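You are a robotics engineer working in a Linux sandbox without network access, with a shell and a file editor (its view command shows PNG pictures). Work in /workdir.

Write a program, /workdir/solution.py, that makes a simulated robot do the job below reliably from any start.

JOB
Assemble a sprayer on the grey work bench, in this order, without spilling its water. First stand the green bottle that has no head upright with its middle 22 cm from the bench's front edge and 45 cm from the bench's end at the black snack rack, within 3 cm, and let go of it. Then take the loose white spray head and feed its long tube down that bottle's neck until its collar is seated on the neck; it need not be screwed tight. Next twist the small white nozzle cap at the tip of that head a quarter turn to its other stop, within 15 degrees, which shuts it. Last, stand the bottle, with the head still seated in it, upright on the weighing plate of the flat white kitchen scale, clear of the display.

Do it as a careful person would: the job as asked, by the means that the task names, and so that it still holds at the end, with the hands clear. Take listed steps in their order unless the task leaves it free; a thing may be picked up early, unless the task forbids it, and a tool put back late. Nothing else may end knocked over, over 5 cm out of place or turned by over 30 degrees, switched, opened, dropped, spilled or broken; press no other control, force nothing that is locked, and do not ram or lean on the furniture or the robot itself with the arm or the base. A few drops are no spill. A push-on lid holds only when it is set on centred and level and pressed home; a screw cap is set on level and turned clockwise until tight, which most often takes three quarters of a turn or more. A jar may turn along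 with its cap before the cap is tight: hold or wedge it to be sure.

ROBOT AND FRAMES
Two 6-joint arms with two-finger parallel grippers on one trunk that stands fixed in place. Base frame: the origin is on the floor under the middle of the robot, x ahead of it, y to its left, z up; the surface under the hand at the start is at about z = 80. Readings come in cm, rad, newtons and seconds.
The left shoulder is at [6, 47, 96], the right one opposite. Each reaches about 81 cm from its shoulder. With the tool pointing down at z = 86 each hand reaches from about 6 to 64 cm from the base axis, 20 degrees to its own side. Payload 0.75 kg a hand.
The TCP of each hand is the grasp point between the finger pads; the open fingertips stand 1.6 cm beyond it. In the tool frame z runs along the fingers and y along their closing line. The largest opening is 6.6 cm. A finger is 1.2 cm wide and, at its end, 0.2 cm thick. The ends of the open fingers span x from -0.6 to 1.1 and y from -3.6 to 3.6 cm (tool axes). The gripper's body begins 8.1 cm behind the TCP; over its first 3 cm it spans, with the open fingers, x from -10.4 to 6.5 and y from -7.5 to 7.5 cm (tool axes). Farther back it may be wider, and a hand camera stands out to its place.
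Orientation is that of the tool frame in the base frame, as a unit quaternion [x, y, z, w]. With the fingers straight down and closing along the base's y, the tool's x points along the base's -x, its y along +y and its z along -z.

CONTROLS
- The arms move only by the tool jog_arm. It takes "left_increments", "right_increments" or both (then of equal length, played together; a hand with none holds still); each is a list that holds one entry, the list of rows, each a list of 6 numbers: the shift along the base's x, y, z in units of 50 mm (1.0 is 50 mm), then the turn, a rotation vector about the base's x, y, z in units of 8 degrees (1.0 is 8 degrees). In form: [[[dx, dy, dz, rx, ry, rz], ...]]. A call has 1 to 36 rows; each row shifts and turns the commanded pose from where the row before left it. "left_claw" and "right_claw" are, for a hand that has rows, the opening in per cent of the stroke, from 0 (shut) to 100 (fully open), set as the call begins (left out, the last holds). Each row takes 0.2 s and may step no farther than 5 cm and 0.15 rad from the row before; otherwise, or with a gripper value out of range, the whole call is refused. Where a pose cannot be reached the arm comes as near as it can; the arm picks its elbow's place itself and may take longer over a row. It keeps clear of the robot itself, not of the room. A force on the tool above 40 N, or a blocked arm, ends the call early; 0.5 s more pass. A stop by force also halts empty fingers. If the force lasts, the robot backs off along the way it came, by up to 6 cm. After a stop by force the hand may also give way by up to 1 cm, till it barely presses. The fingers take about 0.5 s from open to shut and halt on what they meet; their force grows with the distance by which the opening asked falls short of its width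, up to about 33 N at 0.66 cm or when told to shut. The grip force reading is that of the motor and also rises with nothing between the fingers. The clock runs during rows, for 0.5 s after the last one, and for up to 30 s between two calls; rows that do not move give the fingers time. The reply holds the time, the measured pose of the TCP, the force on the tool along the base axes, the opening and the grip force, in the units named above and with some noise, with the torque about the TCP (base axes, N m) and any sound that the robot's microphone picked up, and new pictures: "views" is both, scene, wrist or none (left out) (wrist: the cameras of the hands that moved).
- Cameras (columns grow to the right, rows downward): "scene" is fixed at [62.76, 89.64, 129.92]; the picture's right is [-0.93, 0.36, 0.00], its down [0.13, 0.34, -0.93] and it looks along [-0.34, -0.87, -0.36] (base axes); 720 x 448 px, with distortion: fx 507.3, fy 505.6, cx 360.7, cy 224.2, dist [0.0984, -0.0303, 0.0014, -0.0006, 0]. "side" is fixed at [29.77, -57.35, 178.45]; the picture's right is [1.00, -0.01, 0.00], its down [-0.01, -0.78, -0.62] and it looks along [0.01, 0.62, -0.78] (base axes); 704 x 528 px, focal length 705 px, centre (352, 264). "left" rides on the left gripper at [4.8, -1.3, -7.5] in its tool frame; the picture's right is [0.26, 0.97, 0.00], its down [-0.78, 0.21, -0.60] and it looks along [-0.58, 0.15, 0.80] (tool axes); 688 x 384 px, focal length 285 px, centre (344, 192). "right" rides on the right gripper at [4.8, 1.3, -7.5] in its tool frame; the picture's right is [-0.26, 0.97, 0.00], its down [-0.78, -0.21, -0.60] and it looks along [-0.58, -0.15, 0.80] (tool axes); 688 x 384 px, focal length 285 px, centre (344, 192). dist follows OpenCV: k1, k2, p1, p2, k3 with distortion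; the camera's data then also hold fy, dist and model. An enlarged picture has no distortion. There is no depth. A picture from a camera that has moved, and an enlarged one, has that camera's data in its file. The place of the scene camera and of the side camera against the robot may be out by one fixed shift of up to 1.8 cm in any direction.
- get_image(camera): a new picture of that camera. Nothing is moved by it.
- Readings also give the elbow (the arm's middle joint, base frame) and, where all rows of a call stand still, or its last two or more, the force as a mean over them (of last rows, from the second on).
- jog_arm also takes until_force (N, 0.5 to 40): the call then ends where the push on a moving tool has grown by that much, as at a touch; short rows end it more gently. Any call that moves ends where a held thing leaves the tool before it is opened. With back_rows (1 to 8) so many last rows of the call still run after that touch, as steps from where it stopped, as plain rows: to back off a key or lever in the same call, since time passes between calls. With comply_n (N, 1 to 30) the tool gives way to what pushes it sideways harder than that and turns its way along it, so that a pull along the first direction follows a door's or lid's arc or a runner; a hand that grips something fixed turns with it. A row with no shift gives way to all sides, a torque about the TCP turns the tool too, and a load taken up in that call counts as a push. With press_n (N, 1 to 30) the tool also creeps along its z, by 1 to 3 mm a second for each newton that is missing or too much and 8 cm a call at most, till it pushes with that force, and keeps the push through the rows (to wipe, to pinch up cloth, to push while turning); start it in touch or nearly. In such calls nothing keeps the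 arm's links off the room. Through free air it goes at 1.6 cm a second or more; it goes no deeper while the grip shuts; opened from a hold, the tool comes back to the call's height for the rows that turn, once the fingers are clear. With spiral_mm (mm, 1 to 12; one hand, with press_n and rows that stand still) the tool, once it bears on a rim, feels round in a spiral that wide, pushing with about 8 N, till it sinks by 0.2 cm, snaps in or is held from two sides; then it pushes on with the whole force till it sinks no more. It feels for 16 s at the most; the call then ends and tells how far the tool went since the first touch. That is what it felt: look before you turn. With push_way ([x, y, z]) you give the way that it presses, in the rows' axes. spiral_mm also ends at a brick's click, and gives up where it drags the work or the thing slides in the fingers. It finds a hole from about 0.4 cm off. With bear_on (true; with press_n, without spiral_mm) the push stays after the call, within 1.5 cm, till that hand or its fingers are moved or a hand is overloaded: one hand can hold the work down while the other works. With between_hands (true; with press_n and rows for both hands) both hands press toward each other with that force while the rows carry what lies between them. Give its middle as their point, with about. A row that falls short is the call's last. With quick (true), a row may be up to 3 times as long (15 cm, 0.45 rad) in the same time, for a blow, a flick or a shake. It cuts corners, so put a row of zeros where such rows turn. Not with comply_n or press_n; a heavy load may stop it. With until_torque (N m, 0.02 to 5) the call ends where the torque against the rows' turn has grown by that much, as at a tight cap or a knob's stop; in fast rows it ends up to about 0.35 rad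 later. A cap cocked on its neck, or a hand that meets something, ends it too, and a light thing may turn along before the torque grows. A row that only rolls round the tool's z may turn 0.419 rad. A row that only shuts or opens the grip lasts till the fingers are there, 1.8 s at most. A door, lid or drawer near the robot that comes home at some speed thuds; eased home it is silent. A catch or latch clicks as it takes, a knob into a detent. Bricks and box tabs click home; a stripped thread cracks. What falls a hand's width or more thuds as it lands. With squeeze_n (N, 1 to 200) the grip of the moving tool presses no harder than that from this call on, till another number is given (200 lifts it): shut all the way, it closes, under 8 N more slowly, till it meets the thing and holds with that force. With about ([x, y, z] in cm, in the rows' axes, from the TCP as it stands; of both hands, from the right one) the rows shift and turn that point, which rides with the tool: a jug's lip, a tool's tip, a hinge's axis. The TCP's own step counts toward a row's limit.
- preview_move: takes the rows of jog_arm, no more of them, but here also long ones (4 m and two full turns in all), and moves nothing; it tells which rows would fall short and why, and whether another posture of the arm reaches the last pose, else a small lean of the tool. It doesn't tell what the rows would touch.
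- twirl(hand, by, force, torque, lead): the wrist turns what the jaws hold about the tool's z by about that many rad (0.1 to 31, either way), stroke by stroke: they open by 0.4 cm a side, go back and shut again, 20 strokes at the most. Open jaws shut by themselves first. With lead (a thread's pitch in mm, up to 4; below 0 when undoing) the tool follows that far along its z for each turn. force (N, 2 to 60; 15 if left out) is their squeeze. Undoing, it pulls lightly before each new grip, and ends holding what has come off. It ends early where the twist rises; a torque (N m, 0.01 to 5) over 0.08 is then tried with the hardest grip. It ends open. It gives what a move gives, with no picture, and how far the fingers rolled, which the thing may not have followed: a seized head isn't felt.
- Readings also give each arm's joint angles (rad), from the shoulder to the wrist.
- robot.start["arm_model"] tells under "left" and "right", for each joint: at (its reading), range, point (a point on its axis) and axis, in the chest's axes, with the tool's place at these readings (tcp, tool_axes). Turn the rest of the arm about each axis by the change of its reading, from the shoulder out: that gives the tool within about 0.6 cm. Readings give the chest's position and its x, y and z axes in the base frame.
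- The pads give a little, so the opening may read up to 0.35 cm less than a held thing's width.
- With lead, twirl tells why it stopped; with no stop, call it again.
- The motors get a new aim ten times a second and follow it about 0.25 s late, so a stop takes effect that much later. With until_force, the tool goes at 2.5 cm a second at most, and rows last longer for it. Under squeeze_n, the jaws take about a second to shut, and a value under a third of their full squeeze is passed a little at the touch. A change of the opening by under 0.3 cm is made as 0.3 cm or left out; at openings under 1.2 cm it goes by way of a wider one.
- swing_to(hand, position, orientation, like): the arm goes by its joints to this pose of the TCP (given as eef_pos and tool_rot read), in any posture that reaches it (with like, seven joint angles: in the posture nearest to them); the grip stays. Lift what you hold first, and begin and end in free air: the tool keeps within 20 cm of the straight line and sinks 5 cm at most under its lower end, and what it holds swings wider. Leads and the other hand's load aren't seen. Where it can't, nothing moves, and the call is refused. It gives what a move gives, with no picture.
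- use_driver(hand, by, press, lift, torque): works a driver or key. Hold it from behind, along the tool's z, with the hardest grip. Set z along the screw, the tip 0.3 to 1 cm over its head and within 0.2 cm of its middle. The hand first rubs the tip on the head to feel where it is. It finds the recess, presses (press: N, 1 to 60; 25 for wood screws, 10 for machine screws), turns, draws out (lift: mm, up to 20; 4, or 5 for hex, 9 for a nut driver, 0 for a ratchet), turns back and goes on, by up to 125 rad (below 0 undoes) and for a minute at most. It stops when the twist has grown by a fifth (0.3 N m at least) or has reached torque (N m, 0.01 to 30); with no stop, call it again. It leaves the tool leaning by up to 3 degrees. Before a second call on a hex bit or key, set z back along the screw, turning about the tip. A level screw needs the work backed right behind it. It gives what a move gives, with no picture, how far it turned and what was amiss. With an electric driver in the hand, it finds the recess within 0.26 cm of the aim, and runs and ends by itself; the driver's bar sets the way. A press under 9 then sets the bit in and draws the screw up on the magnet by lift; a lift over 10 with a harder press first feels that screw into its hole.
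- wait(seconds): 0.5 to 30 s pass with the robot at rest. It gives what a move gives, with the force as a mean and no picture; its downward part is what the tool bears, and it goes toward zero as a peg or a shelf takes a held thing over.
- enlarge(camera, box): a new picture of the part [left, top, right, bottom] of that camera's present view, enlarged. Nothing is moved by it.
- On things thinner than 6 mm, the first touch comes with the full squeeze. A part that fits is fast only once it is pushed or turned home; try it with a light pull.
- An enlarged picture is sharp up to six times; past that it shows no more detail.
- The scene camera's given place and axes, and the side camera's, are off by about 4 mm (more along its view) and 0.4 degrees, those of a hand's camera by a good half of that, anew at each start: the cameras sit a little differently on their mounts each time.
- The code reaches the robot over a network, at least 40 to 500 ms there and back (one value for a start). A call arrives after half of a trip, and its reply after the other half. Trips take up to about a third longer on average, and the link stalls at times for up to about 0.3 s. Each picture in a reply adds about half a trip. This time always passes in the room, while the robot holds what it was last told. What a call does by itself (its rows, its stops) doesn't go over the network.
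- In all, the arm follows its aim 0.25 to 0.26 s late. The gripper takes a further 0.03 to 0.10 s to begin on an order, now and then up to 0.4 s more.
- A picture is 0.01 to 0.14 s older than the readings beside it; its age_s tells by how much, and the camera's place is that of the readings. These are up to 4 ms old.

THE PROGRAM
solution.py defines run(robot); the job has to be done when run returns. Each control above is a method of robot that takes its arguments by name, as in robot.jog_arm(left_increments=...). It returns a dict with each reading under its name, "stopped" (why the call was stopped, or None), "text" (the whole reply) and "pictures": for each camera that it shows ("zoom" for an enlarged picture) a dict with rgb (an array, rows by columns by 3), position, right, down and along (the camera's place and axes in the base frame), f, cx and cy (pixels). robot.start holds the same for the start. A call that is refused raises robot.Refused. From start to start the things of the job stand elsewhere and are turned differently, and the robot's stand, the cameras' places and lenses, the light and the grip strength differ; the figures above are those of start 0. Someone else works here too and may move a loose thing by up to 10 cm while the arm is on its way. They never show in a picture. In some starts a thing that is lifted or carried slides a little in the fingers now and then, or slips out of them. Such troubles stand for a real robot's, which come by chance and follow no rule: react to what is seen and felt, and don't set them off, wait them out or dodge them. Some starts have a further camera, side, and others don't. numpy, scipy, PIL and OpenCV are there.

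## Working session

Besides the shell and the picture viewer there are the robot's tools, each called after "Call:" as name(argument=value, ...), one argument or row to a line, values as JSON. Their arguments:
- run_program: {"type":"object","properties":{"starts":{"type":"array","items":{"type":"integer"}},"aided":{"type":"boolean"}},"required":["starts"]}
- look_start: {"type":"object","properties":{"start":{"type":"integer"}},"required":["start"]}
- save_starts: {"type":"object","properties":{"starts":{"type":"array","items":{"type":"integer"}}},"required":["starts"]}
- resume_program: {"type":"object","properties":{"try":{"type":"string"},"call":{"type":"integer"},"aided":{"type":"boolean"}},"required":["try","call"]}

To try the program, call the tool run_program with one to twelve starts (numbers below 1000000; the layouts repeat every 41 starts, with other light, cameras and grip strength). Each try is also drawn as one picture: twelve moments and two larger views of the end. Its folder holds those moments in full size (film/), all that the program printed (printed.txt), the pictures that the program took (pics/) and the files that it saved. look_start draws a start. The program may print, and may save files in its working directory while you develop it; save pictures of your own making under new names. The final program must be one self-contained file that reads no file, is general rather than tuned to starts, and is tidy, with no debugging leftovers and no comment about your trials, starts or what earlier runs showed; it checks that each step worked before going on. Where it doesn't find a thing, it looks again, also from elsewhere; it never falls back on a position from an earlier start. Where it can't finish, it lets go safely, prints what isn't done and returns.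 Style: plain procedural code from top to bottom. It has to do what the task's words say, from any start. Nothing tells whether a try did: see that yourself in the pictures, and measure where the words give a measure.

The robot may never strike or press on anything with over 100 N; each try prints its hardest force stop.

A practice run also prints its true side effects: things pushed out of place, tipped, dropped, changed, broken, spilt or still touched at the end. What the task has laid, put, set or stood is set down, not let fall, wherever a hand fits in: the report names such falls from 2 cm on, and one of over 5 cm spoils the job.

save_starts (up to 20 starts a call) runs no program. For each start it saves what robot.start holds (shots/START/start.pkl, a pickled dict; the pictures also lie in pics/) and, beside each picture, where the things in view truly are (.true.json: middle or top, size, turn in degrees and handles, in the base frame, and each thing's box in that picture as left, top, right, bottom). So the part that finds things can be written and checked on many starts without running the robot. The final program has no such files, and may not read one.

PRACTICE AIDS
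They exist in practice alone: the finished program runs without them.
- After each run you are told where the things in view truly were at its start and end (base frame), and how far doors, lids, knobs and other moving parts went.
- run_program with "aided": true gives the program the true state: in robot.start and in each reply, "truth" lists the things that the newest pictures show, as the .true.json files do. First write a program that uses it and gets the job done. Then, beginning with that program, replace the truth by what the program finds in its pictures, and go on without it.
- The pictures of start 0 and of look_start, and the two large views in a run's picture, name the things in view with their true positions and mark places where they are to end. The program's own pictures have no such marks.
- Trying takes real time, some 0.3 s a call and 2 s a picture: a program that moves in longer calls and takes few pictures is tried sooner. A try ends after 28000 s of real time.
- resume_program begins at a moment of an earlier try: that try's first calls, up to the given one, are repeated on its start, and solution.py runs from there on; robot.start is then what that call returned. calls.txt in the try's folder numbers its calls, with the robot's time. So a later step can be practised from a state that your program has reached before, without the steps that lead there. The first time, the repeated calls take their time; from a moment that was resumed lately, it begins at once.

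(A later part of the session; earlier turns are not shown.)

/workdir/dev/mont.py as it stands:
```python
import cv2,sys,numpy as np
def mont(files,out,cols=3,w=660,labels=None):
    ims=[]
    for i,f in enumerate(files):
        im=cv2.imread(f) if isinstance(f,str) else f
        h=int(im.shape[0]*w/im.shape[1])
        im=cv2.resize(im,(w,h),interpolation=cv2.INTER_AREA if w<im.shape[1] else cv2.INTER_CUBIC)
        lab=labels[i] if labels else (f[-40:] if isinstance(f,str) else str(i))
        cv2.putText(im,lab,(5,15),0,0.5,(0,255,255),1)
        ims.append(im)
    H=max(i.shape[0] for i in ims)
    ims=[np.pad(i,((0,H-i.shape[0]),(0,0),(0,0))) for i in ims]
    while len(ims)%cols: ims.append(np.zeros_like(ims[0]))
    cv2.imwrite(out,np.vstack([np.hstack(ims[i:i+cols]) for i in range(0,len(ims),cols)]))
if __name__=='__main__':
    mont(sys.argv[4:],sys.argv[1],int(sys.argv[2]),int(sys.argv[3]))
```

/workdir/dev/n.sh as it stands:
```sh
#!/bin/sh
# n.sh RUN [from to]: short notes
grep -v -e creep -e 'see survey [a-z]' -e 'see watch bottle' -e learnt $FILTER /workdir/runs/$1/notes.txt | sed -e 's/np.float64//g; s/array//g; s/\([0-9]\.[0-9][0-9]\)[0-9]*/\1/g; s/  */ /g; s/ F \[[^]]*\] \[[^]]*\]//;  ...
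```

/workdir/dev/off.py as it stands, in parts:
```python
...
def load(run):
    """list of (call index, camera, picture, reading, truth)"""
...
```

```bash
cd /workdir && dev/n.sh 016_start0 10 32; echo; W=170 dev/n.sh 016_start2 10 50
```

```text
[22 t=54] check placed w 6.55 6.60 TRUE bottle [48.3 11. 80. ] tilt 0 spot err [0.56 0.64 0. ] bottle-spot [-0.7 0. 0. ]
[22 t=54] plan head 1.25 110.55 [ 0.27 -0.32 1.68 0.19 1.75 1.82] [-1. 0. -0.09] [-0.09 -0. 1. ] [(([ 27.63, -0.49, 109.48]), (29.85)), (([ 50.67, -14.38, 104.6 ]), (93.87))]
[25 t=62] see close in 4: head 0.70/148 [ 0.4 0.3 0.2 -0.5 0.2 0.5] eye [-0. -0.1 0.1 -0. 0.2 -0. ]
[27 t=64] see close in 0: head 0.69/127 [ 0.5 0.3 0.1 -0.5 -0.2 0.6] eye [ 0. -0. 0.2 -0. 0. -0. ]
[29 t=68] check grip head w 2.38 6.60 TRUE bottle [48.3 11. 80. ] tilt 0 tcp in head [ 1.5 -0.42 4.33]
[31 t=74] swing refused left [ 0.33 -0.32 1.68 0.18 1.72 1.85] [ 0.42 0.13 1.66 -1.47 -0.79 -1.8 ] it found no way there; nothing moved
[40 t=89] check seated w 6.58 6.60 TRUE bottle [48.3 11. 80. ] tilt 0 rel [-18.2 27.98 -10.89] fit-true [-0.15 -0.42 0.06] [-0.5 -0.2 0.6] 
[46 t=96] see survey: bottle 0.54/117 bottle 0.54/131 head 0.64/174 head 0.64/213 head 0.68/200 edge 0.48/38 edge 0.73/125 edge 0.76/150 edge 0.38/63
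[46 t=96] plan head 1.11 110.02 [ 0.27 -0.31 1.68 0.19 1.76 1.8 ] [-1. 0. -0.09] [-0.09 -0. 1. ] [(([ 23.3, 4.9, 104.6]), (13.61)), (([ 44.55, -8.38, 107.29]), (77.59))]
[49 t=123] see close in 4: head 0.68/138 [ 0.4 0.3 0.2 -0.6 0.1 0.2] eye [-0.1 -0.1 -0.1 -0. 0.2 -0. ]
[51 t=126] see close in 0: head 0.66/118 [ 0.5 0.3 0.2 -0.7 -0.1 0.4] eye [ 0. -0. 0.1 0. 0. -0. ]
[53 t=130] check grip head w 2.38 6.60 TRUE bottle [48.3 11. 80. ] tilt 0 tcp in head [ 1.68 -0.49 4.37]
[55 t=135] swing refused left [ 0.32 -0.3 1.67 0.18 1.73 1.85] [ 0.44 0.14 1.65 -1.48 -0.79 -1.79] it found no way there; nothing moved
[64 t=151] check seated w 6.58 6.60 TRUE bottle [48.3 11. 80. ] tilt 0 rel [-18.2 27.98 -10.89] fit-true [0.04 0.16 0.19] [-0.7 -0. 0.4] 
[68 t=156] see survey: bottle 0.52/117 bottle 0.54/128 head 0.65/198 head 0.66/204 edge 0.72/148 edge 0.77/150 edge 0.73/129
[68 t=156] plan head 1.13 110.18 [ 0.28 -0.3 1.67 0.19 1.75 1.81] [-1. 0. -0.09] [-0.09 -0. 1. ] [(([ 23.69, 4.9 , 104.6 ]), (13.27)), (([ 44.86, -8.51, 107.29]), (77.25))]
[71 t=177] see close in 4: head 0.70/141 [ 0.7 0.2 0.2 -0.3 -0.4 0.4] eye [-0.1 -0.1 -0.2 -0. 0.3 0. ]
[73 t=180] see close in 0: head 0.66/117 [ 0.7 0.3 0.2 -0.6 -0.1 0.5] eye [ 0. 0. -0. 0. -0.1 -0. ]
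[75 t=184] check grip head w 2.38 6.60 TRUE bottle [48.3 11. 80. ] tilt 0 tcp in head [ 1.65 -0.66 4.4 ]
[77 t=189] swing refused left [ 0.32 -0.31 1.67 0.19 1.72 1.86] [ 0.44 0.15 1.63 -1.48 -0.78 -1.78] it found no way there; nothing moved
[86 t=205] check seated w 6.58 6.60 TRUE bottle [48.3 11. 80. ] tilt 0 rel [-18. 27.88 -10.89] fit-true [-0.34 0.36 0.18] [-0.6 -0.1 0.5] 
[88 t=207] swing refused left [ 0.96 -0.59 1.7 -0.05 2.01 0.68] [ 1.33 0.05 1.11 -0.06 1.97 1.05] it found no way there; nothing moved
[89 t=210] stopped left stopped in row 11 (left hand): the force on the tool passed its limit at 40 N (the readings are from after the stop) (hand on the other arm); the commanded pose is now the measured one

[26 t=61] check placed w 6.57 6.60 TRUE bottle [49.7 0.4 80. ] tilt 0 spot err [0.85 0.22 0. ] bottle-spot [ 0.7 -0.6 0. ]
[26 t=61] plan lay 0.28 [ 1.5 -0.26 1.85 -0.87 1.65 1.67] [ 0.75 0.15 -0.64] [ 0.13 0.58 -0.81] [36.12 25.62 82.11]
[29 t=70] see close in 4: head 0.60/188 [0.3 0.3 0.1 0.3 0.4 0.7] eye [ 0. 0. -0.1 0. -0. 0. ]
[32 t=74] see close in 0: head 0.58/166 [0.3 0.3 0.1 0.3 0.5 0.1] eye [ 0. 0. -0. -0. -0. 0.]
[38 t=89] check lay head w 3.27 6.60 TRUE bottle [49.7 0.4 80. ] tilt 0 tcp in head [-0.45 0.51 0.68]
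[39 t=91] check laid head w 3.27 6.60 TRUE bottle [49.7 0.4 80. ] tilt 0 tcp in head [-0.5 0.47 0.73]
[41 t=96] stopped left left hand out of reach, approached as far as the arm can
[48 t=105] see survey: bottle 0.58/134 bottle 0.60/119 head 0.64/230 head 0.71/220 head 0.71/165 edge 0.60/72 edge 0.63/113 edge 0.65/113 edge 0.37/62
[48 t=105] plan head 3.57 83.98 [ 0.55 0.05 1.28 0.06 1.8 -1.26] [ 0. -1. 0.] [0. 0. 1.] [(([ 36.61, -19.25, 109.48]), (54.79)), (([ 52.5 , -20.46, 103.31]), (94.85))]
[51 t=134] see close in 4: head 0.72/176 [0.7 0.4 0.1 1.3 1.4 0.2] eye [ 0. 0. -0. -0. -0.1 0. ]
[54 t=138] see close in 0: head 0.70/156 [0.7 0.4 0.1 1. 1.1 0.2] eye [-0. 0. -0. 0. 0.1 -0. ]
[57 t=144] check grip head w 3.27 6.60 TRUE bottle [49.7 0.4 80. ] tilt 0 tcp in head [-0.41 0.78 1.12]
[63 t=154] see watch head: head 0.57/135 [-0.3 -0.5 -0.2 2.3 -1.3 -0.8] eye [-0.1 0.6 -0.1 0.6 0.3 0.7]
[65 t=160] see watch head: head 0.32/181 [ 0.1 0.8 -0.2 -4.6 0.8 -7.2] eye [-0.3 0.4 0.4 1.3 -0.1 1.3]
[74 t=183] check seated w 6.57 6.60 TRUE bottle [49.7 0.4 80. ] tilt 0 rel [-13.91 24.63 -11.62] fit-true [ 12.94 -26.28 27.9 ] [ 59.6 -83.5 -62.9] 
[80 t=190] see survey: bottle 0.55/137 bottle 0.55/120 head 0.56/141 head 0.62/185 head 0.74/233 edge 0.62/103 edge 0.69/134 edge 0.58/119
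[80 t=190] plan head 3.50 84.00 [ 0.54 0.06 1.27 0.07 1.81 -1.24] [ 0. -1. 0.] [0. 0. 1.] [(([ 39.29, -15.65, 107.28]), (54.63)), (([ 52.59, -20.57, 103.3 ]), (94.69))]
[83 t=218] see close in 4: head 0.71/176 [0.6 0.6 0.2 1.4 1.3 0. ] eye [ 0. 0. -0.1 -0.1 -0. 0. ]
[86 t=222] see close in 0: head 0.71/157 [ 0.6 0.6 0.2 1.2 1.6 -0. ] eye [ 0. 0. -0. 0.1 -0. -0. ]
[88 t=226] check grip head w 3.23 6.60 TRUE bottle [49.7 0.4 80. ] tilt 0 tcp in head [-0.31 0.52 1.36]
[94 t=237] see watch head: head 0.54/113 [-0.1 -0.3 -0.1 0.6 -0.2 -1. ] eye [ 0.1 0.6 0. 0.8 -0.1 0.5]
[96 t=242] see watch head: head 0.33/152 [ 0.9 0.6 -0.5 2.3 0.5 7.3] eye [ 0. 0.2 0.4 0.9 -0. -0.4]
[105 t=264] check seated w 6.60 6.60 TRUE bottle [49.7 0.4 80. ] tilt 0 rel [-13.8 24.64 -11.63] fit-true [ 12.58 -26.33 27.05] [ 57.2 -85.1 -64. ] 
[109 t=270] see survey: bottle 0.55/133 bottle 0.59/122 head 0.66/231 head 0.74/233 edge 0.64/148 edge 0.70/124 edge 0.49/100
[109 t=270] plan head 3.50 83.92 [ 0.55 0.06 1.26 0.06 1.8 -1.23] [ 0. -1. 0.] [0. 0. 1.] [(([ 39.3 , -15.8 , 107.28]), (54.49)), (([ 52.59, -20.76, 103.31]), (94.55))]
[112 t=292] see close in 4: head 0.71/175 [0.9 0.5 0.1 1.7 0.6 0.1] eye [ 0. -0. -0.1 -0.1 -0. 0. ]
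[115 t=296] see close in 0: head 0.71/160 [ 0.9 0.6 0.2 0.7 0.7 -0.1] eye [-0. 0. -0.1 0.2 0. -0.1]
[119 t=302] check grip head w 3.27 6.60 TRUE bottle [49.7 0.4 80. ] tilt 0 tcp in head [-0.55 0.72 1.3 ]
[125 t=313] see watch head: head 0.61/130 [-0.2 -0.4 0. 0.5 -0.4 -1.5] eye [ 0.1 0.6 0.1 1. -0.1 0.3]
[127 t=318] see watch head: head 0.34/169 [ 0.1 0.8 -0.6 5.8 1.7 -10.6] eye [-0. 0. 0.6 -0.1 -1.4 1.4]
[127 t=318] see watch: bottle 0.42/121 head 0.60/127 bottle 0.48/131 head 0.33/167
[127 t=318] check watch w 3.27 6.60 TRUE bottle [49.7 0.4 80. ] tilt 0 rel [ 0.3 -1.45 15.12] fit-true [-0.24 -0.27 0.14] [ 0.1 -0.3 2. ] 
[127 t=318] feed 15.26 miss 1.34 gap [0.9 2.27]
[130 t=323] see watch head: head 0.30/174 [-0.4 0.8 0.1 5.5 2.9 -9.8] eye [-0.1 -0. 0. -0.1 -0.1 0.5]
[132 t=329] see watch head: head 0.58/128 [-0.8 -0.4 0.1 -0.3 0.2 0.3] eye [ 0. 0.2 0. 0.1 -0. 0.1]
[141 t=350] check seated w 6.57 6.60 TRUE bottle [49.7 0.4 80. ] tilt 0 rel [-13.57 24.82 -11.63] fit-true [ 12.66 -26.61 26.31] [ 58.3 -82.4 -63.4] 
[147 t=357] see survey: bottle 0.55/135 bottle 0.56/119 head 0.65/232 head 0.66/194 head 0.71/212 edge 0.43/63 edge 0.65/114 edge 0.69/143 edge 0.47/85
[147 t=357] plan head 3.41 84.06 [ 0.53 0.07 1.25 0.07 1.82 -1.23] [ 0. -1. 0.] [0. 0. 1.] [(([ 39.26, -15.51, 107.28]), (54.78)), (([ 52.57, -20.4 , 103.3 ]), (94.84))]
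[150 t=385] see close in 4: head 0.71/177 [0.6 0.5 0.2 1.2 1.6 0. ] eye [ 0. 0. 0. -0. -0. 0.]
[153 t=389] see close in 0: head 0.70/155 [ 0.6 0.5 0.2 0.7 1.5 -0. ] eye [-0. 0. -0. 0.1 0. -0. ]
[155 t=393] check grip head w 3.27 6.60 TRUE bottle [49.7 0.4 80. ] tilt 0 tcp in head [-0.34 0.74 1.26]
```

```bash
cd /workdir && FILTER="-e see.watch.head" W=170 dev/n.sh 016_start22 10 90 | sed 's/w [0-9.]* [0-9.]* TRUE bottle//'; ls shots
```

```text
[22 t=55] check placed  [54.6 10.8 80. ] tilt 0 spot err [0.73 0.16 0. ] bottle-spot [ 0.6 -0.2 0. ]
[22 t=55] plan head 5.78 83.59 [ 0.32 -0.01 1.35 -0.08 1.76 1.53] [ 0. -1. 0.] [0. 0. 1.] [(([ 37.97, -9.1 , 104.58]), (50.00)), (([ 54.82, -15.21, 104.58]), (90.00))]
[25 t=66] see close in 4: head 0.67/176 [ 0.5 0.1 0.4 -1.1 -3.2 0. ] eye [-0.1 -0. -0.3 0.2 0.3 -0. ]
[28 t=70] see close in 0: head 0.67/157 [ 0.5 0.1 0.4 -1.1 -3.2 0. ] eye [-0. 0. -0.1 0. 0.1 0. ]
[31 t=75] check grip head  [54.6 10.8 80. ] tilt 0 tcp in head [0.37 0.75 0.23]
[33 t=81] swing refused left [ 0.28 -0.02 1.36 -0.07 1.74 1.5 ] [ 0.88 0.36 1.53 -1.88 0.82 -1.13] it found no way there; nothing moved
[40 t=98] see watch: bottle 0.65/128 head 0.65/151 bottle 0.59/127 head 0.53/142
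[40 t=98] check watch  [54.6 10.8 80. ] tilt 0 rel [-0.05 -0.4 16.1 ] fit-true [ 0.08 -0.26 0.05] [-0.1 -0. 0.8] 
[40 t=98] feed 16.15 miss 0.18 gap [0.21 3.22]
[46 t=111] see watch: bottle 0.60/126 head 0.43/121 bottle 0.66/126 head 0.62/106
[46 t=111] check watch  [54.6 10.8 80. ] tilt 0 rel [-0.22 -0.11 9.46] fit-true [ 0.04 -0.06 0.14] [-0.2 0.2 0.9] 
[46 t=111] feed 9.60 miss 0.21 gap [0.21 0.9 ]
[56 t=127] see watch: bottle 0.49/57 head 0.44/60 bottle 0.35/49 head 0.55/69
[56 t=127] check watch  [54.6 10.8 80. ] tilt 0 rel [0.19 0.13 1.7 ] fit-true [ 0.01 -0.07 -0.03] [-0.2 0.2 -0. ] 
[56 t=127] collar [0.21 1.67] gap [0.21 0.64]
[66 t=141] peck [0. 0. 0.] height by reading -0.07
[66 t=141] check peck  [54.5 10.8 80. ] tilt 0 rel [-0.01 0.05 0. ] fit-true [0.21 0.02 1.67] [-0.3 -0.9 -0. ] 
[132 t=224] check seated  [53.7 11.1 80. ] tilt 0 rel [-0.05 0.03 0. ] fit-true [-0.01 0.1 0.76] [-2.4 2.3 -0.4] 
[138 t=231] see survey: bottle 0.35/120 bottle 0.41/66 bottle 0.46/132 edge 0.57/56 edge 0.57/66 edge 0.67/96
[142 t=255] see survey: bottle 0.47/127 head 0.39/218 edge 0.65/92 edge 0.66/150 edge 0.70/120
[142 t=255] plan head 1.28 111.34 [0.09 0.54 1.15 1.47 1.58 1.48] [-1. 0. -0.09] [-0.09 -0. 1. ] [(([ 33.28, 2.36, 103.28]), (17.62)), (([ 50.55, -12.29, 103.28]), (81.62
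[145 t=278] see close in 4: head 0.47/116 [ 0.3 0.7 0.3 -1.1 1.4 -0.8] eye [-0.1 -0.2 -0.5 0.8 0.6 -0.1]
[147 t=280] see close in 0: head 0.47/107 [ 0.3 0.5 0.3 -1.3 1.3 -0.7] eye [-0. 0. 0.1 -0. 0.1 -0. ]
[149 t=284] check grip head  [53.7 11.1 80. ] tilt 0 tcp in head [ 2.09 -0.39 4.82]
[151 t=288] swing refused left [0.27 0.65 1.02 1.5 1.41 1.53] [ 0.44 0.31 1.41 -1.54 -0.75 -1.69] it found no way there; nothing moved
[162 t=307] check seated  [53.9 11.2 80. ] tilt 0 rel [0.05 0.03 0. ] fit-true [0.28 2.75 0.26] [-1.3 1.3 -0.7] 
[168 t=314] see survey: bottle 0.35/120 bottle 0.41/127 bottle 0.46/130 head 0.33/235 edge 0.59/107 edge 0.59/65 edge 0.66/105 edge 0.38/68
[168 t=314] plan head 5.36 84.09 [ 1.03 0.2 1.75 -1.83 0.98 -1.1 ] [ 0. -1. 0.] [0. 0. 1.] [(([ 42.27, -5.06, 107.26]), (49.32)), (([ 54.97, -16.1 , 104.57]), (89.29))]
[171 t=339] see close in 4: head 0.53/106 [ 0.1 -0.1 0.3 -0.1 -1. 1.1] eye [ 0.1 -0.2 0.7 -0.8 -0.7 0.2]
[174 t=343] see close in 0: head 0.51/99 [ 0.2 -0.1 0.2 -0.1 -0.9 -0. ] eye [ 0. -0. 0.1 -0.1 -0.2 0. ]
[176 t=346] check grip head  [54. 11.2 80. ] tilt 0 tcp in head [-0.04 0.28 0.72]
[231 t=412] see watch: bottle 0.34/56 head 0.46/56 bottle 0.17/63 head 0.39/49
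[231 t=412] check watch  [54. 11.3 83.2] tilt 3 rel [-0.01 0.37 -0.12] fit-true [-0.44 0.38 2.77] [-0.8 -1.4 2.2] 
[236 t=418] see watch: bottle 0.17/69 head 0.28/42 bottle 0.33/62 head 0.46/47
[236 t=418] check watch  [54. 11.4 83.6] tilt 3 rel [0.04 0.31 0.04] fit-true [-0.38 0.52 2.43] [-1.6 -0.4 0.9] 
[241 t=427] see watch: bottle 0.52/93 head 0.55/69 bottle 0.54/117 head 0.39/55
[241 t=427] check watch  [54. 11.4 84. ] tilt 4 rel [ 0.04 0.41 -0.06] fit-true [0.01 0.28 0.85] [-1.3 1.1 2. ] 
[241 t=427] collar [0.69 0.79] gap [0.69 6.43]
[254 t=450] peck [-0.16 -0.13 0. ] height by reading -1.37
[254 t=450] check peck  [53.5 11. 81.8] tilt 3 rel [ 0.34 -0.13 -0.1 ] fit-true [-0.3 0.82 0.89] [-6.1 -1.3 3.9] 
[264 t=464] check seated  [46.4 14.6 97.5] tilt 12 rel [-0.2 -1.21 -0.23] fit-true [0.27 1.8 0.47] [-10.8 5.5 6. ] 
0
10
11
12
13
14
15
16
17
18
19
2
20
21
22
23
24
25
26
27
28
29
3
30
31
32
33
34
35
36
37
38
39
4
40
41
42
43
44
45
5
6
7
8
9
```

```bash
cd /workdir && grep -e 'see watch' runs/016_start22/notes.txt | sed -n 11,26p | cut -c1-120; python3 - <<'EOF'
import cv2,sys,pickle,numpy as np
sys.path.insert(0,'dev')
from mont import mont
L=pickle.load(open('runs/016_start22/log.pkl','rb'))
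z=[i for i,e in enumerate(L) if e[0]=='enlarge']
ims=[cv2.imread('runs/016_start22/o056_watch_0.jpg'),cv2.imread('runs/016_start22/o056_watch_1.jpg')]+[L[i][2]['pictures']['zoom']['rgb'][...,::-1].copy() for i in z[2:4]]
ims+=[cv2.imread('runs/016_start2/o127_watch_0.jpg'),cv2.imread('runs/016_start2/o127_watch_1.jpg')]
mont([cv2.rotate(i,cv2.ROTATE_180) for i in ims],'pics/m.png',2,688)
EOF
```

```text
[49 t=118 r=299] see watch bottle: bottle 0.33/69 [ 0.7 -0.3 -0.   0.  -0.   0. ] eye [-0.   0.   0.1  0.4  0.2 -0.1]
[49 t=118 r=300] see watch head: head 0.56/65 [ 0.  -1.2  0.1 -0.2  0.  -0.2] eye [-0. -0.  0. -0.  0.  0.]
[51 t=121 r=307] see watch bottle: bottle 0.46/64 [ 0.1 -1.5  0.   0.1  0.  -0. ] eye [ 0.1 -0.  -0.2 -0.4 -0.3 -0. ]
[51 t=121 r=308] see watch head: head 0.43/60 [-0.1 -1.7  0.4 -1.   0.2  1.7] eye [-0.   0.1 -0.   0.   0.  -0. ]
[54 t=124 r=317] see watch bottle: bottle 0.47/66 [ 0.  -1.5  0.   0.1  0.  -0. ] eye [ 0.1 -0.  -0.2 -0.4 -0.3 -0. ]
[54 t=124 r=317] see watch head: head 0.43/59 [-0.1 -1.7  0.4 -0.  -0.1  2.4] eye [ 0.   0.1 -0.  -0.   0.  -0. ]
[56 t=127 r=325] see watch bottle: bottle 0.37/65 [ 0.1 -1.1  0.   0.1 -0.  -0. ] eye [-0.  -0.  -0.1 -0.2  0.1  0.1]
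[56 t=127 r=326] see watch head: head 0.57/68 [-0.  -1.2  0.3 -0.3 -0.  -0.3] eye [ 0. -0. -0. -0.  0.  0.]
[56 t=127 r=326] see watch: bottle 0.49/57 head 0.44/60 bottle 0.35/49 head 0.55/69
[68 t=142 r=368] see watch bottle: bottle 0.25/48 [-1.2 -3.6  0.   0.1  0.1 -0. ] eye [ 0.1  0.   0.4 -0.3 -1.1  0.1]
[68 t=142 r=369] see watch head: head 0.56/71 [ 0.1 -1.2 -0.  -0.3 -0.8  0.4] eye [-0. -0. -0. -0.  0. -0.]
[70 t=145 r=381] see watch bottle: bottle 0.39/59 [ 0.5 -3.5  0.   0.1  0.1 -0. ] eye [ 0.2  0.  -0.4 -0.5 -1.6  0.2]
[70 t=145 r=382] see watch head: head 0.40/54 [-0.4 -0.8 -0.3  4.9  3.7  3.8] eye [ 0.1 -0.2  0.  -0.1 -0.1 -0.3]
[73 t=148 r=391] see watch bottle: bottle 0.39/59 [ 0.4 -3.6  0.   0.1  0.1 -0. ] eye [ 0.2  0.1 -0.4 -0.5 -1.3  0.2]
[73 t=148 r=392] see watch head: head 0.45/64 [ 0.1 -1.4  0.   1.  -0.4  0.2] eye [ 0.  -0.  -0.  -0.1  0.  -0. ]
[75 t=151 r=400] see watch bottle: bottle 0.25/46 [-1.3 -3.5  0.   0.1  0.  -0. ] eye [ 0.1  0.1  0.4  0.1 -0.8  0. ]
```

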